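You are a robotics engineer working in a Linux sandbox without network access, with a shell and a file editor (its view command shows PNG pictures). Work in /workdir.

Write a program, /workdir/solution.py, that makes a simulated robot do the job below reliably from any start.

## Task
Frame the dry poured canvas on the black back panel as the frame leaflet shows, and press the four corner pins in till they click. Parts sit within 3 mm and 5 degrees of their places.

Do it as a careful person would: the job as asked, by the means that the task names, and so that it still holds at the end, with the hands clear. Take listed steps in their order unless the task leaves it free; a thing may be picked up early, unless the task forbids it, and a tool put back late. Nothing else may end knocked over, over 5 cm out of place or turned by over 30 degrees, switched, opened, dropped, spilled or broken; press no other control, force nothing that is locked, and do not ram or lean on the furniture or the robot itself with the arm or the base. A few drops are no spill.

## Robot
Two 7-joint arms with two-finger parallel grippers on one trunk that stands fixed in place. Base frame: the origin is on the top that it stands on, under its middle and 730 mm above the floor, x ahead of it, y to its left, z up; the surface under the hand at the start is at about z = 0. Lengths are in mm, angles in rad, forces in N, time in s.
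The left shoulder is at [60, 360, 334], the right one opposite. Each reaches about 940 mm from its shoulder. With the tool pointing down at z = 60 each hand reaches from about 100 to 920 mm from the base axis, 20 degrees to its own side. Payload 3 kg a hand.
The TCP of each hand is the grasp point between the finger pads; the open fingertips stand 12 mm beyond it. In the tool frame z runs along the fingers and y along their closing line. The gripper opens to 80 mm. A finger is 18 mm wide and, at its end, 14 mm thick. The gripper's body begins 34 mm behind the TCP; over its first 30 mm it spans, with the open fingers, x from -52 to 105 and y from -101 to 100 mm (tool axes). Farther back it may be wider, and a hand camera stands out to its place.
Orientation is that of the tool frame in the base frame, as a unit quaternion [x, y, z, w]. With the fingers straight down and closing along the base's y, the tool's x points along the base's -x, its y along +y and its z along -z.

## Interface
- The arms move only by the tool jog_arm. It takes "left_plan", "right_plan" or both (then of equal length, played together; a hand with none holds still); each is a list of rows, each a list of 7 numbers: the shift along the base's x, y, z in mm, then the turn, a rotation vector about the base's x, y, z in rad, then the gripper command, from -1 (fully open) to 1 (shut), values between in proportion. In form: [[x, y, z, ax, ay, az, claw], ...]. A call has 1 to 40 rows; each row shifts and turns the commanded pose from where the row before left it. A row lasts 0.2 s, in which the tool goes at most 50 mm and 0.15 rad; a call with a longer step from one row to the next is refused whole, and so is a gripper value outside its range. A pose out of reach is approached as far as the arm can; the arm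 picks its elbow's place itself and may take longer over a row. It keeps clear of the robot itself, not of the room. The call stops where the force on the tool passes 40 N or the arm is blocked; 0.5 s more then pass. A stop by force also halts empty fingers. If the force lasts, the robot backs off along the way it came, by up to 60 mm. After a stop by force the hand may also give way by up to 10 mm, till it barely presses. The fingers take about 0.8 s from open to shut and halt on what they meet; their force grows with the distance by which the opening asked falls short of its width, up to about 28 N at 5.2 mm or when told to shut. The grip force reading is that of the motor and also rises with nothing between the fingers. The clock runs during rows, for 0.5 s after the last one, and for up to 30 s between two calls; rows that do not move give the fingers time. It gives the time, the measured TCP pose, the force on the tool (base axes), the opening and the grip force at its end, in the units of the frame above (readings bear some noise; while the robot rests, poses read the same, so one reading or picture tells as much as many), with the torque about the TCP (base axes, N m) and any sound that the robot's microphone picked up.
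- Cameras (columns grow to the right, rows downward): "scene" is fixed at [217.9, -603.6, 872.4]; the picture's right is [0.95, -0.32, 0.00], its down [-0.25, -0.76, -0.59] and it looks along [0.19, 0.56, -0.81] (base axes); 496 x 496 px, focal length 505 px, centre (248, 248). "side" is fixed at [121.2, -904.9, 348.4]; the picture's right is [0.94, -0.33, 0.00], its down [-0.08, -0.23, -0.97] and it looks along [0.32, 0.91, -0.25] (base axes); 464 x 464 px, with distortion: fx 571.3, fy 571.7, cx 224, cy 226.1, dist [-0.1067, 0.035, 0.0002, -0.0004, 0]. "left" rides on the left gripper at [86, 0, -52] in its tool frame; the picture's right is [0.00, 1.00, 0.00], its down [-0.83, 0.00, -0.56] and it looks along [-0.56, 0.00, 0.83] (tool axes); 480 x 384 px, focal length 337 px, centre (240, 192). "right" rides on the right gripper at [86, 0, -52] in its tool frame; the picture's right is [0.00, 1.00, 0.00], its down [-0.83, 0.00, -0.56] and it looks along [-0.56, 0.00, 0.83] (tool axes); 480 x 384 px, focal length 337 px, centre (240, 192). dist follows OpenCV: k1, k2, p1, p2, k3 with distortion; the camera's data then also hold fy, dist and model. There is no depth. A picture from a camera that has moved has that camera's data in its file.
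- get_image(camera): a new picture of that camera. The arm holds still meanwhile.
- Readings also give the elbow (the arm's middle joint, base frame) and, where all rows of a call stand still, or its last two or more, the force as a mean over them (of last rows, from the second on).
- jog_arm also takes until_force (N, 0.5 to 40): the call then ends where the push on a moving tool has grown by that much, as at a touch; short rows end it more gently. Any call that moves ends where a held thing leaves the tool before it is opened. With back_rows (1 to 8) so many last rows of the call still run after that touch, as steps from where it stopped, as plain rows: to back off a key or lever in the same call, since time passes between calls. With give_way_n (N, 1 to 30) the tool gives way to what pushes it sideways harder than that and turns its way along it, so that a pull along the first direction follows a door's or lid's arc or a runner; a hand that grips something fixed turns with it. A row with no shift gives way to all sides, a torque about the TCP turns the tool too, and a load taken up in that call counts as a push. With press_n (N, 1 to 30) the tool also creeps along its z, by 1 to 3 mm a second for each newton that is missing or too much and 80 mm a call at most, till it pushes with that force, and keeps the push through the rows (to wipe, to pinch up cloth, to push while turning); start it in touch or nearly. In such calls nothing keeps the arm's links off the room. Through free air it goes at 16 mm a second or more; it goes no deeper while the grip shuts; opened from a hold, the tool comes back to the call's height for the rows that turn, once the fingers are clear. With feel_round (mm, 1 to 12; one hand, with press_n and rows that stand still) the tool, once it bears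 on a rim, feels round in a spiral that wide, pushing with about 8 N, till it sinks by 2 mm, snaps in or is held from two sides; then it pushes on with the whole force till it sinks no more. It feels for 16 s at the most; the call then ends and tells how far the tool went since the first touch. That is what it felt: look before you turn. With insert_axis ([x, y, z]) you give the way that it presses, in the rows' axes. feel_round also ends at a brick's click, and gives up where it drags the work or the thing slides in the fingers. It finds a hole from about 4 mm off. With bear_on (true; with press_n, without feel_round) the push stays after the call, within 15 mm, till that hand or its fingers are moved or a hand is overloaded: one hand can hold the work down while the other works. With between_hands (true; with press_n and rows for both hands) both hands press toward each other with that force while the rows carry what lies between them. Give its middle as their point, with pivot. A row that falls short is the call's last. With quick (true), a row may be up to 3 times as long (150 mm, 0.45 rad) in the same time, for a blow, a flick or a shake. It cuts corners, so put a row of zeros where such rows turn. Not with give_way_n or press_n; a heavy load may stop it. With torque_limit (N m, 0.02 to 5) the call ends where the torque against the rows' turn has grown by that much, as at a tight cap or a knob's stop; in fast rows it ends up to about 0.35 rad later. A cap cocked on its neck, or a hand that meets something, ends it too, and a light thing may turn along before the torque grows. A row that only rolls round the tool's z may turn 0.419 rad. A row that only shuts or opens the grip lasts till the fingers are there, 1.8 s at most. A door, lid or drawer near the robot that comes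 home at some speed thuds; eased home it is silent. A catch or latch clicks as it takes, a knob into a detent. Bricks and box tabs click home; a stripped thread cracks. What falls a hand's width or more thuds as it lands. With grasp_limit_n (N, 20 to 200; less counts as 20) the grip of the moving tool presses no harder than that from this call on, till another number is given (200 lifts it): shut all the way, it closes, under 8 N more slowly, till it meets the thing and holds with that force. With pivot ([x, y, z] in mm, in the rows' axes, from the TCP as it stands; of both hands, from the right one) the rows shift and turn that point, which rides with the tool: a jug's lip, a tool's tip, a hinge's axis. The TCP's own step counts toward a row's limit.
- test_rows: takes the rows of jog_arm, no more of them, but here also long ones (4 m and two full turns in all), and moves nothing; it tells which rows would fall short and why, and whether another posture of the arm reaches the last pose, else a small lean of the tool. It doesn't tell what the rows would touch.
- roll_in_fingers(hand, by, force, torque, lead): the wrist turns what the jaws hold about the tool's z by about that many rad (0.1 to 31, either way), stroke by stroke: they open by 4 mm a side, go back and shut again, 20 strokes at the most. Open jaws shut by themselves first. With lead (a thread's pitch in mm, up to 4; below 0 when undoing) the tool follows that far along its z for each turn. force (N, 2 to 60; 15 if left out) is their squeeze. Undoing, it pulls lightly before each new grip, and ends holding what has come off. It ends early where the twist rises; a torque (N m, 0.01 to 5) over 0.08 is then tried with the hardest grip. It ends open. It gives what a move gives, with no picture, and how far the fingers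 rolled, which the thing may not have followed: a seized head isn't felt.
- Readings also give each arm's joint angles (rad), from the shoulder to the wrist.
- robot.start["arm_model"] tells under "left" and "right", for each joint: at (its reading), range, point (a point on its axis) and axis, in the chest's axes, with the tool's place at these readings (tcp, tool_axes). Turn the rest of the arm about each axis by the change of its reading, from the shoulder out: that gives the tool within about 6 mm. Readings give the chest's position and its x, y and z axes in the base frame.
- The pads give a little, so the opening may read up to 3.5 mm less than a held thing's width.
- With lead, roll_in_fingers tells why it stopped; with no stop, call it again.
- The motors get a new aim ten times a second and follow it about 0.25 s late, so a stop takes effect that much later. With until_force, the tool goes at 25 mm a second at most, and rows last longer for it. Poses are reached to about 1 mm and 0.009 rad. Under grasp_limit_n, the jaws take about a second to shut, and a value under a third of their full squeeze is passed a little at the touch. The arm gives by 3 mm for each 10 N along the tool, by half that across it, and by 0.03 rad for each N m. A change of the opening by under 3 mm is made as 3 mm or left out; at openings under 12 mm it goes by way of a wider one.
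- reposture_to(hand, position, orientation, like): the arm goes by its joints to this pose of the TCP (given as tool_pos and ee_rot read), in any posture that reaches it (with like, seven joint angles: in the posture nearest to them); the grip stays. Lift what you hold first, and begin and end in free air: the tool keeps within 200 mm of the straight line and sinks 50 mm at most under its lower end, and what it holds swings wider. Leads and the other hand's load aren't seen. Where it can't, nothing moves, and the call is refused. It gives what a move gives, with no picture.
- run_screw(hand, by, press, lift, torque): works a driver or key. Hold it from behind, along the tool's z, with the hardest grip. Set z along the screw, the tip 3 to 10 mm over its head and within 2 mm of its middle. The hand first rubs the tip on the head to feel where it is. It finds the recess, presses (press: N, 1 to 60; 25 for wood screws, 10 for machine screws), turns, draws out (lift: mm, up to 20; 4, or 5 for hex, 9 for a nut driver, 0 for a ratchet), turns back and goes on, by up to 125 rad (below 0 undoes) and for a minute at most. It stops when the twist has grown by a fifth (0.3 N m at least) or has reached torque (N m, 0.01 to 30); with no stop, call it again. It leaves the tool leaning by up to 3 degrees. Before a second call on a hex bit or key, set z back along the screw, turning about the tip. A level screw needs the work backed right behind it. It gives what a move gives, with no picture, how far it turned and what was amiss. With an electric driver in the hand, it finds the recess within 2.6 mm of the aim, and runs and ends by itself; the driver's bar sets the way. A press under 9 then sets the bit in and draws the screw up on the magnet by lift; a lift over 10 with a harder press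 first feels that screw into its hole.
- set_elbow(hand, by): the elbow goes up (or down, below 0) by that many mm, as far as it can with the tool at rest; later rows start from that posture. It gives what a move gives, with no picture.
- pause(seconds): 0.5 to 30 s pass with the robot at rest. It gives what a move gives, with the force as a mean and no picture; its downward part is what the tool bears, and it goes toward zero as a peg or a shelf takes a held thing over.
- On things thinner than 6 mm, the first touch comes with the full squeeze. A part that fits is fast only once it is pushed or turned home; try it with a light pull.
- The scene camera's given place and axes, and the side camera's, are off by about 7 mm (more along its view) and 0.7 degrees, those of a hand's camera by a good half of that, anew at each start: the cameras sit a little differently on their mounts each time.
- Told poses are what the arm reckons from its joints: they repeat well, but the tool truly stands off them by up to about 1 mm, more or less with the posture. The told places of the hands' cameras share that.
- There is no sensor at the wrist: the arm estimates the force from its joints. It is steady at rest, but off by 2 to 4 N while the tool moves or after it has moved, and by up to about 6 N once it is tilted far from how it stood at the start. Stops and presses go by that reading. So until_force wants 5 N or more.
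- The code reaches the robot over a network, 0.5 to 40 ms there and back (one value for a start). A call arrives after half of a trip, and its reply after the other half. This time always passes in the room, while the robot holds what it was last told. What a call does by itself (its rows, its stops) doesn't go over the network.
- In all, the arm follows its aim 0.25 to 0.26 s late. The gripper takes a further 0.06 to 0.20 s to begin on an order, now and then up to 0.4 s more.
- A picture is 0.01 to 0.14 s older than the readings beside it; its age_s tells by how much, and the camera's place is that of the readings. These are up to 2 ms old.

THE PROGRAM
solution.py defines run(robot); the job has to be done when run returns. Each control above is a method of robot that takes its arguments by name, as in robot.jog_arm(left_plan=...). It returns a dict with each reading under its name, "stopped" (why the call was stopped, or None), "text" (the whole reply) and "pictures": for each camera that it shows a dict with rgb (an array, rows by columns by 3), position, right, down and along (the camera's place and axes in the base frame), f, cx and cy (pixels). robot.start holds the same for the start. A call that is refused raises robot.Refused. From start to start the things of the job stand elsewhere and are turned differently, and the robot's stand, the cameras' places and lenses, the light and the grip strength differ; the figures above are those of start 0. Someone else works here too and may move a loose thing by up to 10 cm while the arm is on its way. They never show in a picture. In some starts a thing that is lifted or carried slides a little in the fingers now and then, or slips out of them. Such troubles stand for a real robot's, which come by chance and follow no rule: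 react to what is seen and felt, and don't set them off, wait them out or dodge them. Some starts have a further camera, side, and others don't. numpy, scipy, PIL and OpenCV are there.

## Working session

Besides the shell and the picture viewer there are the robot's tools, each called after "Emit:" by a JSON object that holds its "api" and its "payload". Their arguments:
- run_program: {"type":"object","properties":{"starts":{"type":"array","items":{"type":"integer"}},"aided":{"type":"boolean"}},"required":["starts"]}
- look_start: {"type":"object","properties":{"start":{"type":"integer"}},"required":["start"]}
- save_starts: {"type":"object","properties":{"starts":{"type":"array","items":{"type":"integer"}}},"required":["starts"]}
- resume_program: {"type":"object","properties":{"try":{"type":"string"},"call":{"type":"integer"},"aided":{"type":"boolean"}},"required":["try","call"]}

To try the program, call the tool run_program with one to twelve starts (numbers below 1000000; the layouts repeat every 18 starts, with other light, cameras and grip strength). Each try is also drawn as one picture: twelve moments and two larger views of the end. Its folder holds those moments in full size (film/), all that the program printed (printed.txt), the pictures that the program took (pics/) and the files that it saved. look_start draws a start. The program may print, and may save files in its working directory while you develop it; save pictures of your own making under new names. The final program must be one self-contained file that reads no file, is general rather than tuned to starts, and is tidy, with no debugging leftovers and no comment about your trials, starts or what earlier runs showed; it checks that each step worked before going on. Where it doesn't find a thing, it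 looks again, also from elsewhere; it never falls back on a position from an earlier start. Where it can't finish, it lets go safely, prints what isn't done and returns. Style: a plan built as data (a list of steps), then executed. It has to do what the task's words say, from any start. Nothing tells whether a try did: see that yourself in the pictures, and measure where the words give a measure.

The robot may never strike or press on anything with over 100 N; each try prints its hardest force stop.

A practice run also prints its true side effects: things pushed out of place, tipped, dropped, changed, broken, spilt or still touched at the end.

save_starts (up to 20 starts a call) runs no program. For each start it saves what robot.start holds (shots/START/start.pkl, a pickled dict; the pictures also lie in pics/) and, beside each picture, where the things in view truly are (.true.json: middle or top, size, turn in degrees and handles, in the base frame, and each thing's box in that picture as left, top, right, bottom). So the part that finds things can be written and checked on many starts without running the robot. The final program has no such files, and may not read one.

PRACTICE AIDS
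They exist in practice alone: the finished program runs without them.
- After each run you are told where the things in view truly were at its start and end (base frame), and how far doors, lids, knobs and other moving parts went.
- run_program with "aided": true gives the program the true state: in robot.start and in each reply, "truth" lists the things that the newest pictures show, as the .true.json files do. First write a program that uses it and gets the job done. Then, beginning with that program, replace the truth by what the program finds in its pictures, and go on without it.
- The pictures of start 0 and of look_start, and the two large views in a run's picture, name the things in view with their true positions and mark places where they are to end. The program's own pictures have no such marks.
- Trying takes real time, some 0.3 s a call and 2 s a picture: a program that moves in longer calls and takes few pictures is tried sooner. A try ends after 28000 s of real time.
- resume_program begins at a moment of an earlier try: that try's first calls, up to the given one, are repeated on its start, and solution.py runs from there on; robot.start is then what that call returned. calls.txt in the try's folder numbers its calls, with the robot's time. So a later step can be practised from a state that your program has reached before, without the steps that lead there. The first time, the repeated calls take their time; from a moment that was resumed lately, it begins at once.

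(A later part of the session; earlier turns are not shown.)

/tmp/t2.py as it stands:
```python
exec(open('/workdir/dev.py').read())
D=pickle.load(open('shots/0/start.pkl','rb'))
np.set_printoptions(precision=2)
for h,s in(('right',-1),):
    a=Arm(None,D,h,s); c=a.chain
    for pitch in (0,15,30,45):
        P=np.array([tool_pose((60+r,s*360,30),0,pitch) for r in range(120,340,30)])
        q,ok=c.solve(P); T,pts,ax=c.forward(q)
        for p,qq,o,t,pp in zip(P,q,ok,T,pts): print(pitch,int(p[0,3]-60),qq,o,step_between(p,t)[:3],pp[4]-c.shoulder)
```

```bash
cd /workdir && wc -l src/*.py && cat src/i_skills.py
```

```text
   116 src/a_geometry.py
   348 src/b_vision.py
   138 src/c_model.py
   187 src/d_find.py
   235 src/e_arm.py
   153 src/f_room.py
   158 src/g_shop.py
   203 src/h_grips.py
   596 src/i_skills.py
   192 src/k_job.py
  2326 total


# ---------------------------------------------------------------------------------------------
# Looking closely.
# ---------------------------------------------------------------------------------------------

MOST_LOOKS = 20


def two_views(shop, arm, points, distance, boxes):
    """Two pictures of these points from different sides, each where the boxes hide few of them."""
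    shop.make_way(arm)
    middle, relief = points.mean(0), shop.room_for(arm)
    poses = np.array([looking_at(middle, distance * k, yaw, pitch)
                      for k in (1, 1.3, 1.8) for yaw in range(0, 360, 20) for pitch in (-15, 5, 20, 34, 55)])
    eyes = clouds_at(poses, CAMERA_PLACE[None])[:, 0]
    sights = eyes - middle
    costs = summed(2 * np.log(np.linalg.norm(sights, axis=1) / distance),
                   lambda k: tightness(relief, clouds_at(poses[k], OPEN_HAND_SKIN), (10, 20), (25, 40)))
    costs = summed(hand_costs([arm], poses, relief, costs)[0],
                   lambda k: [4 * hidden(eye, points, boxes).mean() for eye in eyes[k]])
    arm.gap, views = FULL_OPENING, []
    while len(views) < 2 and np.isfinite(costs.min()):
        turns = [np.linalg.norm(step_between(arm.aim, T)[3:]) for T in poses]
        k = np.argmin(costs + 0.3 * np.array(turns))
        costs[k] = np.inf
        if shop.within_reach(arm, poses[k]):
            views.append(shop.look(arm, poses[k]))
            costs += 5 * ramp(unit(sights) @ unit(sights[k]), 0.8, 0.95)
    return views


def close_views(shop, arm, shape, T, boxes):
    return two_views(shop, arm, apply(T, shape.core[::2]), 150 + 0.45 * max(shape.size), boxes)


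def search(shop, shape):
    """Looks for the missing parts of a shape, each time where one is likeliest to lie unseen."""
    relief, boxes, odds = shop.relief(), shop.scenery + shop.boxes(), shop.odds[shape]
    spots = apply(shop.bench, SPOTS)
    spots[:, 2] = relief.under(spots) + 6
    odds[spots[:, 2] > 80] = 0
    near = np.linalg.norm(spots[::7, None] - spots, axis=2) < 90
    for _ in range(MOST_LOOKS):
        patch = near[np.argmax(near @ odds)]
        points = spots[patch][np.argsort(-odds[patch])[:60]]
        odds[patch] *= 0.5
        views = two_views(shop, shop.nearer_arm(points[0]), points, 270, boxes)
        for view in views:
            odds[view.shows(spots, boxes) & (np.linalg.norm(view.project(spots) - view.centre, axis=1) < 170)] *= 0.35
        shop.sight_parts(views)
        if not shop.missing([shape]):
            return
    raise Stuck(f"the {shape.name} is nowhere to be seen")


def floor_of(shop, part):
    """The relief of what a loose part may rest on, or None for one that sits on pegs or in a hole."""
    if part.shape is PIN and part.T[2, 2] > 0.9 or misfit(shop, part) < 22:
        return None
    return shop.relief(*(other for other in shop.parts if other.place[2] >= part.place[2]))


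def apart(shape, A, B):
    """How far any point of a shape is at pose A from where it is at pose B."""
    points = np.array([TIP, -TIP]) if shape is PIN else shape.skin
    return np.linalg.norm(apply(A, points) - apply(B, points), axis=1).max()


def nearest_seat(shop, part):
    return min(alike(part.shape, shop.bench @ np.array(SEATS[part.shape])), key=lambda S: apart(part.shape, S, part.T))


def misfit(shop, part):
    return apart(part.shape, nearest_seat(shop, part), part.T)


def lose(shop, part, why):
    shop.forget(part)
    raise Trouble(f"the {part.shape.name} {why}")


def inspect(shop, arm, part):
    """Measures where a part is, from close by."""
    boxes = shop.scenery + shop.boxes(part)
    views = close_views(shop, arm, part.shape, part.T, boxes)
    guesses = [part.T]
    if part.shape is CANVAS:
        level = shift(*part.place[:2], SEATS[CANVAS][0][2, 3] + 5) @ turn("z", heading(part.T[:3, 0]))
        guesses += [level @ turn("z", a) @ shift(5) @ turn("y", 4.5) @ turn("z", -a) for a in (0, 90, 180, 270)]
    found = [settled([(part.shape, T) for T in guesses], views, boxes, floor_of(shop, part))]
    if found[0][0] < SURE and views:
        others = [other for other in shop.parts if other is not part]
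        anew = sighted([part.shape], 1, views, shop.bench, shop.backdrop, shop.relief(part), others)
        found += [(score, seen) for score, seen in anew
                  if score > SURE and (found[0][0] < LIKELY or math.dist(seen.place, part.place) < 30)]
    score, seen = max(found, key=lambda pair: pair[0])
    if score < LIKELY:
        lose(shop, part, "is not where it was")
    part.T, part.looks = seen.T, part.looks + 1


def last_look(shop, part, *arms):
    """Measures once more, from just above it, where on the level a part is, if it can be seen."""
    steep, views, boxes = abs(part.T[2, :3]) > 0.7, [arm.look() for arm in arms], shop.scenery + shop.boxes(part)
    if colour_share(part.shape, part.T, views, boxes)[1] < 0.25:
        return
    score, T = fit(part.shape, part.T, views, np.r_[3 * ~steep, 3 * steep], boxes, (12, 8, 5, 3, 2, 2))
    if score < 0.3 or math.dist(T[:3, 3], part.place) > 4:
        lose(shop, part, "has been moved")
    part.T = T


def look_at_load(shop, arm):
    """Measures how a part sits in the fingers, between which it may have slid and swivelled."""
    view, part, boxes = arm.look(), arm.load, shop.boxes()
    closing = abs(arm.hold[1, :3]) > 0.7
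    spread = np.r_[np.where(closing, 0.7, 2), np.where(closing, 4, 1.5)]
    anchors = [TIP, HEAD] if part.shape is PIN else [apply(inverse(arm.hold), 6 * UP)]

    def fitted(slide, swivel):
        guess = arm.T @ shift(slide, 0, 6) @ turn("y", swivel) @ shift(z=-6) @ arm.hold
        return fit(part.shape, guess, [view], spread, boxes, (16, 12, 8, 5, 3, 2, 2), anchors=anchors)

    score, T = fitted(0, 0)
    if score < 0.4:
        other = max(itertools.starmap(fitted, itertools.product((-4, 0, 4), range(-24, 25, 6))), key=lambda f: f[0])
        score, T = other if other[0] > score + 0.12 else (score, T)
    if score > 0.3:
        arm.hold = inverse(arm.T) @ T
    part.T = arm.T @ arm.hold


# ---------------------------------------------------------------------------------------------
# Taking parts and setting them down.
# ---------------------------------------------------------------------------------------------

def hover_over(shop, T, height):
    """The tool pose above T whose fingers are that far above all that is near them."""
    (room,) = shop.relief().headroom(finger_clouds(T[None], 0, 20), 2)
    return shift(z=max(height - room[0], height)) @ T


def take(shop, pick):
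    arm, part, relief = pick.arm, pick.part, shop.relief(pick.part)
    gaps = [gap for gap in (8, 6, 4.5, 3.5)
            if relief.headroom(finger_clouds((part.T @ pick.grip)[None], pick.width, gap), 3)[0] > 0.7]
    arm.gap = pick.width + 2 * max(gaps, default=LEAST_GAP)
    shop.go(arm, hover_over(shop, part.T @ pick.grip, 20))
    last_look(shop, part, arm)
    goal = part.T @ pick.grip
    arm.move(hover_over(shop, goal, 4), speed=8)
    if arm.touch(goal, 8, 3) and arm.T[2, 3] > goal[2, 3] + 1.2:
        raise Trouble(f"the fingers met something beside the {part.shape.name}")
    miss = apply(inverse(arm.T), goal[:3, 3]) * (1, 0, 1)
    arm.set_gap(0)
    (width,) = widths_across(part.shape, pick.square[None], -2)
    if not width - 4 < arm.opening < pick.width + 2:
        raise Trouble(f"the fingers missed the {part.shape.name}")
    if arm.touch(shift(z=12) @ arm.aim, 18, 4):
        raise Trouble(f"the {part.shape.name} is caught on something")
    arm.load, arm.hold = part, shift(*miss) @ inverse(pick.square)
    arm.move(shift(z=25) @ arm.aim, speed=8)
    look_at_load(shop, arm)


def let_go(shop, arm):
    part = arm.load
    part.T = arm.T @ arm.hold
    arm.load = None
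    arm.set_gap(arm.opening + 1 + 2 * RELEASE_GAP)
    arm.move(hover_over(shop, arm.aim, 20), speed=8)
    return part


def best_landing(shop, arm, targets, most_drop):
    """The best of the target poses for what a hand holds, and how far above it to let go; or None."""
    part, grip = arm.load, inverse(arm.hold)
    costs, drops = landings([arm], part.shape, grip[None], np.array(targets), shop.relief(), most_drop)
    for k in np.argsort(costs[0, 0])[:8]:
        if np.isfinite(costs[0, 0, k]) and shop.within_reach(arm, shift(z=drops[0, k]) @ targets[k] @ grip):
            return targets[k], drops[0, k]
    return None


def resting_places(shop, arm):
    """Yields poses on level ground, well clear of the frame, for what a hand holds, as (cost, pose).
    A pin that cannot be laid flat is let go at a slant."""
    shape, grip, relief = arm.load.shape, inverse(arm.hold), shop.relief()
    spots = [(x, y) for x in range(-210, 121, 30) for y in range(-350, 351, 25) if max(abs(x), abs(y)) > 170]
    for slant in (0, -13, 13, -26, 26) if shape is PIN else (0,):
        stances = alike(PIN, [turn("y", slant) @ LYING]) if shape is PIN else np.array([turn("x", a) for a in (0, 90, -90)])
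        stance = stances[np.argmin((stances @ grip)[:, 2, 2])]
        stance = shift(z=-apply(stance, shape.skin)[:, 2].min()) @ stance
        targets = np.array([shop.bench @ shift(x, y) @ turn("z", yaw) @ stance for x, y in spots for yaw in range(0, 360, 45)])
        clouds = clouds_at(targets, shape.skin[::3])
        low, near, far = relief.under(clouds, -6).min(1), relief.under(clouds, 12).max(1), relief.under(clouds, 40).max(1)
        targets[:, 2, 3] += low
        level = (near - low < 1) & (low < BOARD_TOP + 1) & (off_columns(clouds, arm) > 25)
        costs = np.where(level, ramp(far - low, 0, 30) + ramp(abs(targets[:, 1, 3] - shop.bench[1, 3]), 200, 600), np.inf)
        costs = summed(costs, lambda k: landings([arm], shape, grip[None], targets[k], relief, 3)[0][0, 0])
        yield from ((costs[k] + abs(slant) / 13, targets[k]) for k in np.argsort(costs)[:np.isfinite(costs).sum()][:90:3])


def lay_down(shop, arm):
    """Lays what a hand holds where it is best to be taken again."""
    shape, relief, options = arm.load.shape, shop.relief_before(arm.load.shape), []
    for cost, T in resting_places(shop, arm):
        best = min((total for total, _ in options), default=np.inf)
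        if best - cost < 1.2 + 0.2 * len(options) + 0.8 * (shape is not PIN):
            break
        if shop.within_reach(arm, T @ inverse(arm.hold)):
            most = min(best - cost, BY_THE_OTHER_HAND + BY_THE_TABLE)
            options.append((cost + pick_cost(shop.arms, Part(shape, T), shop.free_seats(shape), relief, most), T))
    if not options:
        raise Trouble(f"there is no room to lay down the {shape.name}")
    target = min(options, key=lambda option: option[0])[1]
    shop.go(arm, shift(z=20) @ target @ inverse(arm.hold))
    look_at_load(shop, arm)
    goal = target @ inverse(arm.hold)
    arm.move(shift(z=6) @ goal, speed=6)
    arm.touch(shift(z=-1) @ goal, 6)
    let_go(shop, arm).T = target


def crowding(relief, place):
    """How much stands round a place, from 0 to 1."""
    around = np.concatenate([radius * circle(24)[0] for radius in (25, 50, 90, 130)])
    return ramp(relief.under(place + around), BOARD_TOP, 100).mean()


def can_slide(points, way, relief, margin):
    passed = points + np.linspace(0, 1, 40)[:, None, None] * way
    room = passed[..., 2] - relief.under(passed, margin)
    return (room > np.minimum(room[0], 0) - 2).all()


def ways_out(part, relief):
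    """Shifts, roughly along its length, over which a part can slide; the most helpful first."""
    along, ways = unit(part.T[:3, part.shape.long_axis] * (1, 1, 0)), []
    for angle, length in itertools.product((0, 20, -20, 180, 160, -160), (20, 45, 75)):
        way = length * apply(turn("z", angle), along)
        if can_slide(apply(part.T, part.shape.skin), way, relief, -1):
            ways.append((10 * crowding(relief, part.place + way) + length / 100, way))
    return [way for _, way in sorted(ways, key=lambda pair: pair[0])]


def pushes(shop, pin, relief):
    """The straight ways over which a pin's head can be pushed, as (crowding at the end, length, frame
    on the ground under the head with x along the way); those that end most in the open first."""
    head, ways = apply(pin.T, HEAD), []
    for angle, length in itertools.product(range(0, 360, 10), (45, 75, 110, 160, 220)):
        frame = shift(*head[:2], relief.under(head)) @ turn("z", angle + heading(shop.bench[:3, 0]))
        end = apply(frame, (length, 0, 0))
        in_range = within(apply(inverse(shop.bench), end)[:2], SEARCHED + (15, -15))
        if in_range and can_slide(frame[None, :3, 3], end - frame[:3, 3], relief, 6):
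            ways.append((crowding(relief, end), length, frame))
    return sorted(ways, key=lambda way: way[0])


DRAWN_BACK = shift(-40)


def strokes_along(shop, pin, frame, length, relief):
    """Ways to push a pin's head along the x axis of a frame on the ground under it, with the side of
    a lower rail whose +x end reaches so far beyond it and dips to the ground, as (cost, poses of
    the rail). The head rolls round the tip, and may so get past the rail's end or under the rail."""
    behind = apply(inverse(frame) @ pin.T, PIN.skin)[:, 0].min() - 16
    balls = np.array([[*arm.chain.shoulder[:2], BALL_HEIGHT] for arm in shop.arms])
    blades = itertools.product(BOTH, (13, 20, 28, 40, 60), (4, 8, 11, 13, 15, 17, 21, 28))
    for side, beyond, dip in (blade for blade in blades if blade[1] * math.radians(blade[2]) < 8):
        blade = shift(0, side * beyond, 2) @ turn("z", 90 * side) @ turn("y", dip) @ shift(-100, 0, 17)
        poses = np.array([frame @ shift(x) @ blade for x in np.linspace(behind, length - 17, 2 + length // 20)])
        clouds = clouds_at(poses, LOWER_RAIL.skin)
        if (relief.headroom(clouds, 3)[0].min() > 1
                and np.linalg.norm(clouds[:, :, None] - balls, axis=3).min() > BALL_RADIUS + 1.5):
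            later = beyond + 45 * side * frame[:3, 1] @ pin.T[:3, 2]
            yield dip / 15 + 3 * ramp(min(beyond, later), 25, -15) + 3 * ramp(later * math.radians(dip), 9, 20), poses


def strokes(shop, pin):
    """Strokes that push a pin to where it can be taken, or at least farther into the open, as (cost,
    poses of the rail, shift of the pin), cheapest first."""
    relief, found = shop.relief(pin), []
    ways = ((crowded, length * frame[:3, 0], list(strokes_along(shop, pin, frame, length, relief)))
            for crowded, length, frame in pushes(shop, pin, relief))
    for crowded, way, options in itertools.islice((way for way in ways if way[2]), 14):
        later = pick_cost(shop.arms, Part(PIN, shift(*way) @ pin.T), [], relief, AWKWARD)
        if later < AWKWARD or crowded < 0.8 * crowding(relief, apply(pin.T, HEAD)):
            found += [(cost + later + 10 * crowded + np.linalg.norm(way) / 150, poses, way) for cost, poses in options]
< truncated lines 303-315 >
...es) // 2, -1]]], 0)
        for e, a, g in zip(*np.unravel_index(np.argsort(costs, None)[:4], costs.shape)):
            (rail, spin), arm = ends[e], shop.arms[a]
            if costs[e, a, g] < 8 and all(shop.within_reach(arm, T @ grips[g]) for T in (rail.T @ spin, *poses[[0, -1]])):
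                inspect(shop, arm, rail)
                take(shop, Pick(costs[e, a, g], rail, arm, spin @ grips[g], spin @ grips[g], widths[g], BY_THE_TABLE))
                shop.go(arm, shift(z=10) @ poses[0] @ DRAWN_BACK @ spin @ inverse(arm.hold))
                look_at_load(shop, arm)
                grip = spin @ inverse(arm.hold)
                if not arm.move(*np.array([poses[0] @ DRAWN_BACK, poses[0], poses[-1]]) @ grip, speed=5, until_force=12):
                    pin.T = shift(*way) @ pin.T
                arm.move(shift(z=10) @ arm.aim @ inverse(grip) @ DRAWN_BACK @ grip, speed=5)
                look_at_load(shop, arm)
                lay_down(shop, arm)
                return True
    return False


def best_slide(shop, poses, costs, way, relief):
    """The best arm and tool pose from which to slide shut fingertips along a way, or None."""
    def fingers(k):
        shares = np.linspace(0, 1, 2 + int(np.linalg.norm(way) / 15))
        rooms = [relief.headroom(finger_clouds(shift(*share * way) @ poses[k], 0, 0), 2)[0] for share in shares]
        return np.where(np.min(rooms, 0) > 0.7, 0, np.inf)

    costs = np.tile(summed(costs, fingers), (len(shop.arms), 1))
    for share in (0, 1, 0.5):
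        costs += hand_costs(shop.arms, shift(*share * way) @ poses, relief, np.where(costs.min(0) < np.inf, 0, np.inf)) / 3
    for a, k in zip(*np.unravel_index(np.argsort(costs, None)[:6], costs.shape)):
        arm = shop.arms[a]
        if costs[a, k] < AWKWARD and shop.within_reach(arm, poses[k]) and arm.reaches(shift(*way) @ poses[k]):
            return arm, poses[k]
    return None


def slide(shop, part, way, arm, T):
    """Lowers shut fingertips to a pose, or presses them on what they meet before, and slides them
    along a way. Pins roll where they like, so those near the way are looked for afresh."""
    spot, track = inverse(part.T) @ T, part.place + np.outer(np.linspace(0, 1.3, 14), way)
    arm.gap = 0
    shop.go(arm, hover_over(shop, T, 20))
    arm.shunned.append(T)
    last_look(shop, part, arm)
    arm.move(shift(z=14) @ part.T @ spot, speed=6)
    if arm.touch(part.T @ spot, 6, 1.5):
        arm.move(shift(z=-2) @ arm.aim, speed=1)
    arm.touch(shift(*way) @ arm.aim, 15, 3)
    part.T = shift(*(arm.T - part.T @ spot)[:2, 3]) @ part.T
    arm.move(shift(*-unit(way)) @ arm.T, hover_over(shop, arm.T, 20), speed=8)
    if part.shape is PIN:
        for pin in shop.loose(PIN):
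            if pin is part or np.linalg.norm(track - pin.place, axis=1).min() < 40:
                shop.forget(pin)
        shop.sight_parts(two_views(shop, arm, track, 230, shop.scenery + shop.boxes()))


def shove(shop, pin):
    """Pushes a pin's head into the open with shut fingertips, from behind or from over its shaft,
    along with any pins in its way. Tells whether there was a way to do that."""
    relief, cluttered, head = shop.relief(*shop.loose(PIN)), shop.relief(), apply(pin.T, HEAD)
    stances = list(itertools.product((-12, -16, -20, -24), (0, -6, 6), range(0, 360, 90), (-20, 0, 20), (-25, 0, 20, 38)))
    local = np.array([tips_at(shift(x, y) @ turn("z", side + yaw), lean, 6) for x, y, side, yaw, lean in stances])
    costs = np.array([-x / 12 + abs(y) / 6 + abs(yaw) / 20 + abs(lean) / 25 for x, y, _, yaw, lean in stances])
    ways = [way for way in pushes(shop, pin, relief) if way[0] < 0.8 * crowding(relief, head) and way[1] < 200]
    for _, length, frame in sorted(ways, key=lambda way: way[0] + way[1] / 1500):
        poses = shift(z=head[2] - frame[2, 3]) @ frame @ local
        lifts = (0.7 - cluttered.headroom(finger_clouds(poses, 0, 0), 1)[0]).clip(0)
        poses[:, 2, 3] += lifts
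        way = length * frame[:3, 0]
        best = best_slide(shop, poses, np.where(lifts < 10.5, costs + lifts / 10, np.inf), way, relief)
        if best:
            slide(shop, pin, way, *best)
            return True
    return False


def drag(shop, part):
    """Presses shut fingertips on a part and draws it towards the open. Their edge has to lie across
    a pin, or it would squeeze it aside."""
    shape, relief, own = part.shape, shop.relief(part), Relief(part.boxes)
    along = part.T[:3, shape.long_axis]
    spots = part.place + np.outer((-0.42, -0.25, 0, 0.25, 0.42), along * max(shape.size))
    spots[:, 2] = own.under(spots, 1)
    frames = [shift(*spot) @ turn("z", yaw) for spot in spots for yaw in range(0, 360, 15)]
    poses = np.array([tips_at(frame, lean, 3) for frame in frames for lean in (-25, -15, 0, 20, 38)])
    on_top = own.headroom(finger_clouds(poses, 0, 0), 0)[0] > -5.5
    steady = (shape is not PIN) | (poses[:, 2, 2] < -0.99) | (abs(poses[:, :3, 1] @ along) < 0.8)
    for way in ways_out(part, relief):
        best = best_slide(shop, poses, np.where(on_top & steady, 3 * (1 + poses[:, 2, 2]), np.inf), way, relief)
        if best:
            return slide(shop, part, way, *best)
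    raise Trouble(f"there is no way to take the {shape.name}")


def hand_over(shop, giver):
    """Passes a bar that is held by its top and bottom to the other hand, which takes its sides.
    Tells whether there was room for that."""
    taker, part, own, relief = shop.other(giver), giver.load, inverse(giver.hold), shop.relief()
    taken = placed(own, HAND_BOXES + finger_boxes(0, 60))
    hand = np.concatenate([HAND_SKIN, skin(finger_boxes(0, 50), 6)])
    grips = [G for G, detour in zip(GRIPS[part.shape].square, GRIPS[part.shape].detours)
             if detour < BY_THE_OTHER_HAND and not any(inside(apply(G @ shift(z=z), hand), taken, 5).any() for z in (0, -20, -40))]
    ahead = 90 * giver.side * np.sign(own[0, 3])
    places = np.array([shift(x, y, 300) @ turn("z", ahead + yaw) @ turn("x", math.copysign(roll, -own[1, 2]))
                       for x in (350, 420) for y in (-70, 0, 70) for yaw in (-25, 0, 25) for roll in (35, 45, 55)])
    if not grips:
        return False

    def aside(arm, T):
        return shift(0, 110 * arm.side) @ T @ shift(z=-40)

    def costs_for(arm, poses):
        return hand_costs([arm], aside(arm, poses), relief, hand_costs([arm], poses, relief)[0]).reshape(len(places), -1)

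    costs = costs_for(taker, (places[:, None] @ grips).reshape(-1, 4, 4)) + costs_for(giver, places @ own)
    costs += [abs(G[0, 3]) / 60 + G[2, 3] / 10 for G in grips]
    if not np.isfinite(costs.min()):
        return False
    place, grip = (options[k] for options, k in zip((places, grips), np.unravel_index(costs.argmin(), costs.shape)))
    shop.go(giver, place @ own)
    look_at_load(shop, giver)
    goal, taker.gap = part.T @ grip, 45
    shop.travel(taker, aside(taker, goal))
    if not taker.move(goal @ shift(z=-40), goal, speed=5, until_force=10):
        taker.set_gap(0)
    if abs(taker.opening - part.shape.size[1]) < 3:
        taker.load, taker.hold, giver.load = part, inverse(grip), None
    empty = giver if taker.load else taker
    empty.set_gap(55)
    empty.move(empty.aim @ shift(z=-40), aside(empty, empty.aim), speed=10)
    shop.park(empty)
    if empty is taker:
        raise Trouble(f"the {part.shape.name} did not pass from hand to hand")
    look_at_load(shop, taker)
    return True


# ---------------------------------------------------------------------------------------------
# Putting parts in their seats.
# ---------------------------------------------------------------------------------------------

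def spiral(count, lengthwise, crosswise):
    """Level offsets that cover the ground evenly from the middle outwards, about so far apart."""
    k = np.arange(count)
    return np.sqrt(k / np.pi)[:, None] * np.c_[lengthwise * np.sin(2.4 * k), crosswise * np.cos(2.4 * k), 0 * k]


def feel_in(arm, goal, offsets, rim, depth, force):
    """Lowers what a hand holds at one offset after another, till it sinks past the height of a rim
    on its way down to a depth. Both are heights above the goal. Tells whether it did."""
    for offset in offsets:
        aim = shift(*offset) @ goal
        arm.move(shift(z=max(rim + 3 - (arm.aim - goal)[2, 3], 0)) @ arm.aim, shift(z=rim + 3) @ aim, speed=2)
        for _ in range(3):
            if not arm.touch(shift(z=depth) @ aim, force, 1.2) or (arm.T - goal)[2, 3] > rim - 0.8:
                break
        if (arm.T - goal)[2, 3] < (rim + depth) / 2:
            return True
    return False


def lower_pin(arm, target, drop):
    """Tells whether the pin went into its hole."""
    goal, rim = target @ inverse(arm.hold), FIRST_MEETS[PIN]
    offsets = apply(turn("z", heading(goal[:3, 1]) + 90), spiral(12, 2.9, 2.1))
    if not feel_in(arm, goal, offsets, rim, rim - 10, 6):
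        return False
    arm.touch(shift(z=drop + 1 - (arm.aim - goal)[2, 3]) @ arm.aim, 14, 2)
    return True


def levelled(T):
    """The pose of a bar that is stood upright on the middle line of its underside."""
    return shift(*apply(T, -17 * UP) + 17 * UP) @ turn("z", heading(T[:3, 0]))


def edge_in(arm, target):
    """An upper rail only just fits between the lower ones, so its far end goes in first, a little
    outside the frame, and feels for its neighbour. Gives the target as that shows it to be, or None."""
    grip = inverse(arm.hold)
    frame = levelled(target) @ turn("z", 180 * (grip[0, 3] > 0))
    outside = shift(*4 * unit(target[:2, 2])) @ target @ grip

    def at(x, z, dip):
        return frame @ shift(x + 80, 0, z - 17) @ turn("y", dip) @ shift(-80, 0, 17) @ inverse(frame) @ outside

    arm.move(at(-5, 24, 6), speed=3)
    if arm.touch(at(-5, 10.5, 6), 8) or not arm.touch(at(8, 10.5, 6), 7, 0.4):
        return None
    x = frame[:3, 0] @ (arm.aim - at(0, 10.5, 6))[:3, 3] + 0.4
    if arm.touch(at(x, 12, 0), 9, 1.5):
        return None
    return shift(*(x - 1.3) * frame[:3, 0]) @ target


def lower_bar(shop, arm, target, drop):
    """Tells whether the bar went onto its pegs."""
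    shape, offsets = arm.load.shape, spiral(16, 1.8, 1.4)
    if shape is UPPER_RAIL:
        target, offsets = edge_in(arm, target), spiral(10, 0.5, 1.7)
    if target is None:
        return False
    goal = target @ inverse(arm.hold)
    if not feel_in(arm, goal, apply(turn("z", heading(target[:3, 0])), offsets), PEG_HEIGHT, max(drop, 3), 9):
        return False
    arm.touch(shift(z=drop - 1.5 * (shape is SPACER) - (arm.aim - goal)[2, 3]) @ arm.aim, 9, 1.2)
    if shape in RAILS:
        upright = shift(*(arm.aim - goal)[:2, 3]) @ levelled(target) @ inverse(arm.hold)
        arm.set_gap(arm.opening + 4.5)
        arm.move(hover_over(shop, upright, 1), speed=1.5)
    return True


def seat(shop, arm):
    """Takes what a hand holds to a free seat, and lets go once it is felt to have gone in. Tells
    whether a seat was within the hand's reach."""
    part, shape = arm.load, arm.load.shape
    for _ in range(2):
        landing = best_landing(shop, arm, ways_in(shape, shop.free_seats(shape)), MOST_DROP[shape])
        if landing is None:
            return False
        shop.go(arm, shift(z=FIRST_MEETS[shape] + 20) @ landing[0] @ inverse(arm.hold))
        look_at_load(shop, arm)
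        landing = best_landing(shop, arm, landing[:1], MOST_DROP[shape] + 0.5)
        if landing and (lower_pin(arm, *landing) if shape is PIN else lower_bar(shop, arm, *landing)):
            let_go(shop, arm)
            part.T = shift(z=9 * (shape is PIN)) @ nearest_seat(shop, part)
            return True
        arm.move(shift(z=15) @ arm.aim, speed=3)
        look_at_load(shop, arm)
    raise Trouble(f"the {shape.name} does not go into its seat")


def press_pin(shop, pin):
    """Presses a pin home with shut fingertips, and feels how high its head then stands."""
    hole = nearest_seat(shop, pin)
    poses = np.array([tool_pose(apply(hole, FINGERTIP * UP - TIP), yaw) for yaw in range(0, 360, 30)])
    costs = hand_costs(shop.arms, poses, shop.relief(pin)) + [[arm is not shop.arm_at_work()] for arm in shop.arms]
    a, k = np.unravel_index(costs.argmin(), costs.shape)
    arm, home = shop.arms[a], poses[k]
    arm.gap = 0
    shop.go(arm, shift(z=45) @ home)
    shop.readings["heard"] = ""
    for force, speed in ((6, 3), (18, 1.5), (26, 1.5), (34, 1.5)):
        arm.touch(shift(z=-0.4 * force - 4) @ home, force, speed)
        proud = arm.T[2, 3] - home[2, 3]
        if proud < -4 or proud < 1.5 and force > 6 and "snap" in shop.readings["heard"]:
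            break
    arm.move(shift(z=45) @ home, speed=10)
    if proud < -4:
        lose(shop, pin, "is not in its hole")
    pin.T, pin.seated = shift(z=max(proud, 0)) @ hole, proud < 1.5


def lay_canvas(shop, canvas):
    """Squeezes the canvas between the open fingers of both hands and carries it onto the spacers.
    Its far side goes down first and is drawn against its spacer, so that the near side clears the other."""
    holds = {arm: tool_pose((0, 90 * arm.side, 5.5), -90 * arm.side) for arm in (shop.left, shop.right)}

    def facing():
        return max(alike(CANVAS, [canvas.T]), key=lambda T: T[0, 0])

    def carry(*poses, speed, **options):
        return drive({arm: [T @ hold for T in poses] for arm, hold in holds.items()}, speed, **options)

    def between_hands():
        return np.mean([(arm.T @ inverse(hold))[:3, 3] for arm, hold in holds.items()], 0)

    shop.park(shop.right)
    for arm, hold in holds.items():
        arm.gap = FULL_OPENING
        shop.travel(arm, shift(40, 0, 110) @ facing() @ hold)
    last_look(shop, canvas, *holds)
    T = facing()
    carry(shift(z=30) @ T, speed=12)
    if carry(T, speed=5, until_force=8):
        raise Trouble("the fingers met something beside the canvas")
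    drive({arm: [arm.aim] * 10 for arm in holds}, 5, exact=False, between_hands=True, press_n=15)
    if not 162 < math.dist(*(arm.T[:3, 3] for arm in holds)) < 173:
        raise Trouble("the hands missed the canvas")
    T = T @ shift(y=apply(inverse(T), between_hands())[1])
    holds = {arm: inverse(T) @ arm.aim for arm in holds}
    (seat_pose,) = shop.free_seats(CANVAS)
    carry(shift(z=10) @ T, speed=3)
    carry(shift(15, 0, 88 - T[2, 3]) @ T, shift(z=88 - seat_pose[2, 3]) @ seat_pose, shift(z=18) @ seat_pose, speed=10)
    home = shift(*seat_pose[:3, 3] + 18 * UP - between_hands()) @ seat_pose
    way_in = [(4, 16, 5), (4, 8, 5), (-2, 8, 5), (-2, 4.5, 0), (0, 4, 0)]
    carry(*(home @ shift(x, 0, z) @ turn("y", dip) for x, z, dip in way_in), speed=1.5)
    carry(shift(z=-3) @ home, speed=1.5, until_force=8)
    drive({arm: [shift(0, 8 * arm.side) @ arm.aim, shift(0, 8 * arm.side, 25) @ arm.aim, shift(50, 8 * arm.side, 80) @ arm.aim]
           for arm in holds}, 8)
    canvas.T = seat_pose
    for arm in shop.arms:
        shop.park(arm)
```

```bash
cd /workdir && cat src/k_job.py && cat exp/t2.py
```

```text
# ---------------------------------------------------------------------------------------------
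# The job.
# ---------------------------------------------------------------------------------------------

SPARE_TRIES = 16


def picks_of(shop, part, to_seat):
    return picks_for(shop.arms, part, shop.free_seats(part.shape) if to_seat else [], shop.relief(part))


def first_within_reach(shop, picks):
    return next((pick for pick in itertools.islice(picks, 40) if shop.within_reach(pick.arm, pick.part.T @ pick.grip)), None)


def move(shop, part, to_seat):
    """Takes a part to a free seat if that is wanted and can be done, or else to a better place. Tells
    whether it was carried, rather than only pushed along."""
    pick = first_within_reach(shop, picks_of(shop, part, to_seat))
    if part.shape is PIN and (pick is None or pick.cost > AWKWARD) and (sweep(shop, part) or shove(shop, part)):
        return False
    if pick is None:
        drag(shop, part)
        return False
    take(shop, pick)
    if not (to_seat and pick.detour < BY_THE_TABLE and seat(shop, pick.arm)):
        handed = pick.detour >= BY_THE_OTHER_HAND and hand_over(shop, pick.arm)
        lay_down(shop, shop.other(pick.arm) if handed else pick.arm)
    return True


def sits(shop, part):
    """Whether a part lies flat in a seat. A bar that is down so far can only be on its pegs."""
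    ends = [(s * part.shape.size[0] / 2, 0, 0) for s in BOTH]
    off = apply(part.T, ends) - apply(nearest_seat(shop, part), ends)
    if part.shape is CANVAS:
        return misfit(shop, part) < 4.5 and np.linalg.norm(off.mean(0)[:2]) < 2.3
    return part.shape is not PIN and misfit(shop, part) < 7 and abs(off[:, 2]).max() < 3


def on_panel(shop, part):
    return inside(apply(part.T, part.shape.skin), [box((-100, 100), (-100, 100), (PANEL_TOP, 200), shop.bench)]).any()


def in_hole(shop, pin):
    return pin.T[2, 2] > 0.97 and any(math.dist(S[:2, 3], pin.place[:2]) < 4 for S in shop.free_seats(PIN))


def easiest(shop, parts, shape=None):
    """The part that is easiest to take, and the arm for it. Only parts of the shape go to seats."""
    options = []
    for part in parts:
        pick = next(picks_of(shop, part, part.shape is shape), None) if part.shape in GRIPS else None
        cost, arm = (pick.cost, pick.arm) if pick else (2 * AWKWARD, shop.nearer_arm(part.place))
        options.append((cost + part.looks, part, arm))
    return min(options, key=lambda option: option[0])[1:]


def next_part(shop, shape):
    """The part to deal with next, and the arm for it. What lies on the panel comes first."""
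    for part in shop.loose(shape):
        if misfit(shop, part) < 12 or shape is PIN and in_hole(shop, part):
            return part, shop.arm_at_work()
    return easiest(shop, [part for part in shop.loose(*SEATS) if on_panel(shop, part)] or shop.loose(shape), shape)


def advance(shop, shape):
    """Looks at one part, and does what brings the parts of this shape nearer to their seats."""
    if shop.missing([shape]):
        search(shop, shape)
    part, arm = next_part(shop, shape)
    if part.shape is PIN is shape and in_hole(shop, part):
        return press_pin(shop, part)
    inspect(shop, arm, part)
    if part.shape is shape and sits(shop, part):
        part.T, part.seated = shift(*part.place[:2], nearest_seat(shop, part)[2, 3]) @ turn("z", heading(part.T[:3, 0])), True
    elif part.shape is CANVAS:
        lay_canvas(shop, part)
    else:
        move(shop, part, part.shape is shape)


def recover(shop):
    """Brings the hands, empty, up out of whatever went wrong."""
    shop.arm_at_work().shunned.append(shop.arm_at_work().goal)
    for arm in shop.arms:
        if arm.load and arm.opening < 1.5:
            arm.load.T = arm.T @ arm.hold
            shop.forget(arm.load)
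            arm.load = None
        if arm.load:
            arm.move(shift(z=20) @ arm.aim, speed=6, exact=False)
            lay_down(shop, arm)
        elif arm.T[2, 3] < 120:
            arm.set_gap(min(max(arm.gap, arm.opening + 2 * RELEASE_GAP), FULL_OPENING))
            with contextlib.suppress(Blocked):
                arm.move(hover_over(shop, arm.aim, 20), speed=8)


def persist(shop, action, done, tries):
    """Repeats an action till something is done, and recovers from each trouble on the way."""
    troubled = any(arm.load for arm in shop.arms)
    for _ in range(tries):
        try:
            if troubled:
                recover(shop)
            troubled = False
            if done():
                return
            action()
        except Trouble as trouble:
            print(f"Trying again: {trouble}.")
            troubled = True
    if troubled or not done():
        raise Stuck("it was tried too often")


def take_stock(shop):
    persist(shop, lambda: survey(shop), lambda: shop.parts, 4)


def assemble(shop, shape):
    persist(shop, lambda: advance(shop, shape), lambda: not shop.free_seats(shape), 4 * len(SEATS[shape]) + SPARE_TRIES)


def can_wait(shop, pin):
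    """Whether a pin will be easy to take once the frame stands, or at least easier than now."""
    most = max(pick_cost(shop.arms, pin, [], shop.relief(pin), AWKWARD) - 1, BY_THE_TABLE + 0.5)
    return first_within_reach(shop, picks_for(shop.arms, pin, shop.free_seats(PIN), shop.relief_before(PIN, pin), most))


def free_pins(shop):
    """Moves those pins into the open that the frame would box in, or that no hand can reach."""
    free = []

    def waiting():
        return [pin for pin in shop.loose(PIN) if pin not in free]

    def free_one():
        if not waiting():
            search(shop, PIN)
        pin, arm = easiest(shop, waiting())
        inspect(shop, arm, pin)
        if can_wait(shop, pin) or move(shop, pin, False):
            free.append(pin)

    with contextlib.suppress(Stuck):
        persist(shop, free_one, lambda: not waiting() and not shop.missing([PIN]), 4 + SPARE_TRIES)


def clear_hands(shop):
    persist(shop, lambda: [shop.park(arm) for arm in shop.arms], lambda: all(arm.parked for arm in shop.arms), 4)


def give_up(shop):
    """Sets down whatever the hands hold, and takes them clear."""
    with contextlib.suppress(Trouble):
        recover(shop)
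    for arm in shop.arms:
        with contextlib.suppress(Trouble):
            if arm.load:
                arm.touch(shift(z=FINGERTIP - arm.aim[2, 3]) @ arm.aim, 6, 5)
                let_go(shop, arm)
            shop.park(arm)


Step = collections.namedtuple("Step", "words action arguments")

PLAN = [
    Step("find the back panel and the parts", take_stock, ()),
    Step("set the two spacers on their pegs", assemble, (SPACER,)),
    Step("lay the canvas on the spacers", assemble, (CANVAS,)),
    Step("move pins out of the frame's way", free_pins, ()),
    Step("set the two lower rails on their pegs", assemble, (LOWER_RAIL,)),
    Step("set the two upper rails across them", assemble, (UPPER_RAIL,)),
    Step("press the four corner pins in", assemble, (PIN,)),
    Step("take the hands clear", clear_hands, ()),
]


def run(robot):
    shop = Shop(robot)
    for number, step in enumerate(PLAN):
        try:
            step.action(shop, *step.arguments)
        except (Trouble, Stuck) as trouble:
            give_up(shop)
            print(f"Giving up: {trouble}. Not done: {'; '.join(step.words for step in PLAN[number:])}.")
            return
    print("The canvas is framed.")
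import functools
def truth_of(part_shape,place):
    N={'spacer':'canvas spacer','lower rail':'lower frame rail','upper rail':'upper frame rail','pin':'corner pin','canvas':'dry poured canvas'}
    tr=[t for t in (REC.views[-1]['truth'] or []) if t['name']==N.get(part_shape.name)]
    if not tr: return ''
    t=min(tr,key=lambda t:math.dist(t['centre'],place)); return 'true-est %s tilt %s'%(np.array(t['centre'])-place,t.get('tilt'))
def deg(T): return untwist(T)*[1,1,1,57.3,57.3,57.3]
def wrap(name,after=None,before=None):
    f=globals()[name]
    def g(*a,**k):
        if before: before(*a,**k)
        r=f(*a,**k)
        if after: after(r,sys._getframe(1).f_code.co_name,*a,**k)
        return r
    globals()[name]=g
def _fit(r,who,shape,T,*a,**k):
    if who in('last_look','lay_canvas','watch'): note(who,shape.name,'%.2f'%r[0],deg(inverse(T)@r[1]),truth_of(shape,r[1][:3,3]))
wrap('fit',_fit)
_lal=look_at_load; LOADS=[]
def look_at_load(shop,arm):
    global fit
    f=fit; got=[]; before=arm.T@arm.hold
    def g(*a,**k): got.append(f(*a,**k)); return got[-1]
    fit=g
    try: _lal(shop,arm)
    finally: fit=f
    LOADS.append((REC.n,arm.load.shape.name,before,arm.load.T))
    note('look_at_load',arm.load.shape.name,'%.2f'%got[0][0]+('/%.2f'%max(x[0] for x in got) if len(got)>1 else ''),deg(inverse(before)@arm.load.T),truth_of(arm.load.shape,arm.load.place))
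def _low(r,who,*a): note('LOWERED',r,'drop %.1f'%a[-1])
wrap('lower_bar',_low); wrap('lower_pin',_low)
wrap('edge_in',lambda r,who,arm,t:note('EDGE',r if r is None else (r-t)[:3,3]))
_feel=feel_in
def feel_in(arm,goal,offsets,*a):
    seen=[]
    def gen():
        for o in offsets:
            yield o
            seen.append(round(float((arm.T-goal)[2,3]),1))
    r=_feel(arm,goal,gen(),*a); note('FELT',arm.load.shape.name,r,seen,'end',(arm.T-goal)[:3,3],'depth %.1f'%a[1]); return r
def _settled(r,who,g,*a):
    if who=='inspect': note('inspect',g[0][0].name,'%.2f'%r[0],deg(inverse(g[0][1])@r[1].T),truth_of(g[0][0],r[1].place),'at',apply(inverse(SHOP.bench),r[1].place),'misfit %.1f'%misfit(SHOP,r[1]))
wrap('settled',_settled)
def _sighted(r,who,*a):
    for s,p in r: note('sighted',p.shape.name,'%.2f'%s,apply(inverse(SHOP.bench),p.place),'up %.2f'%p.T[2,2])
wrap('sighted',_sighted)
def desc(p):
    G=p.square; skew=math.degrees(np.linalg.norm(step_between(G,p.grip)[3:]))
    if p.part.shape is PIN: d='l%d%s'%(round(math.degrees(math.asin(-G[2,2]))),'' if G[2,0]<1e-6 else 'f')+('E' if abs(G[2,1])>.5 else 's' if apply(G,(0,0,8))[2]<12 else '')
    else: d='o%d/p%d'%(apply(G,(0,0,12))[0],round(math.degrees(math.asin(G[0,2]))))
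    return '%s %s %s%.1f(%s k%d d%.1f)'%(p.part.shape.name,apply(inverse(SHOP.bench),p.part.place),p.arm.name[0].upper(),p.cost,d,round(skew),p.detour)
wrap('take',before=lambda shop,pick:note('PICK',desc(pick)))
wrap('best_landing',lambda r,who,*a:r or note('NO LANDING'))
wrap('ways_out',lambda r,who,part,rel:note('DRAG',part.shape.name,apply(inverse(SHOP.bench),part.place),[w[:2].round() for w in r[:3]]))
wrap('sweep',lambda r,who,shop,pin:note('DRAG swept',r,apply(inverse(SHOP.bench),pin.place)),lambda shop,pin:note('DRAG sweep',apply(inverse(SHOP.bench),pin.place)))
wrap('slide',before=lambda shop,part,way,arm,T:note('DRAG slide',sys._getframe(2).f_code.co_name,part.shape.name,apply(inverse(SHOP.bench),part.place),way[:2].round(),arm.name,apply(inverse(SHOP.bench)@T,(0,0,12)),'z',T[:3,2].round(1),'y',T[:3,1].round(1)))
wrap('shove',lambda r,*a:r or note('DRAG no shove'))
wrap('can_wait',lambda r,who,shop,pin:note('WAIT',r and desc(r)))
wrap('hand_over',lambda r,*a:note('HANDOVER',r))
wrap('let_go',lambda r,who,*a:who=='lay_down' and note('LAID',apply(inverse(SHOP.bench),r.place)))
STATES={}
def keep(shop,*a):
    STATES[REC.n]=dict(bench=shop.bench,backdrop=shop.backdrop,parts=[(p.shape.name,p.T,p.seated) for p in shop.parts],lost=list(shop.lost),odds={k.name:v.astype(np.float16) for k,v in shop.odds.items()},lens=[(a.lens.error,a.lens.board_tints) for a in shop.arms],gaps=[a.gap for a in shop.arms],model=shop.readings['arm_model'],step=STEP)
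    pickle.dump(STATES,open('states.pkl','wb')); note('STATE',*[x.name for x in a],'cpu %.0f real %.0f'%(time.process_time(),time.time()-REC.t0))
wrap('advance',before=keep); wrap('free_pins',before=keep)
_print=print
def print(*a,**k):
    if 'file' in k: return _print(*a,**k)
    note('SAYS',*a); REC.troubles+=1
    if REC.troubles>globals().get('TROUBLES',11): raise Exception('dev: too many troubles')
    if not a[0].startswith('Trying'): _print(*a)
_Shop=Shop
RESUME=globals().get('RESUME')
def Shop(robot):
    global SHOP
    if RESUME:
        s=RESUME; robot.start=dict(robot.start,arm_model=s['model']); robot.start.setdefault('chest position',[0,0,333.9])
    SHOP=shop=_Shop(robot)
    if RESUME:
        S={x.name:x for x in SEATS}; shop.bench=s['bench']; shop.furnish(s['backdrop'][:2] if 'backdrop' in s else s['scenery'][len(FIXTURES+PEG_BOXES):][:2])
        for k,T,seated in s['parts']: shop.parts.append(Part(S[k],T)); shop.parts[-1].seated=seated
        shop.lost=[p for p in s['lost'] if isinstance(p,np.ndarray)]; shop.odds.update({S[k]:v.astype(float) for k,v in s.get('odds',{}).items()})
        for a,l,g in zip(shop.arms,s['lens'],s['gaps']): a.lens.error,a.lens.board_tints=l; a.gap=g
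    return shop
def _step(k,st):
    def act(shop,*a):
        global STEP; STEP=k
        if RESUME and k<RESUME['step'] or k>globals().get('LAST',99): return
        st.action(shop,*a)
    return st._replace(action=act)
PLAN=[_step(k,st._replace(action=globals()[st.action.__name__] if st.action.__name__=='free_pins' else st.action)) for k,st in enumerate(PLAN)]
real_run=run
def run(robot):
    R=Rec(robot)
    try: real_run(R)
    except Exception as e: _print(e if str(e).startswith('dev:') else traceback.format_exc()[-900:])
    note('END cpu %.0f real %.0f'%(time.process_time(),time.time()-REC.t0)); R.save(loads=LOADS)
```

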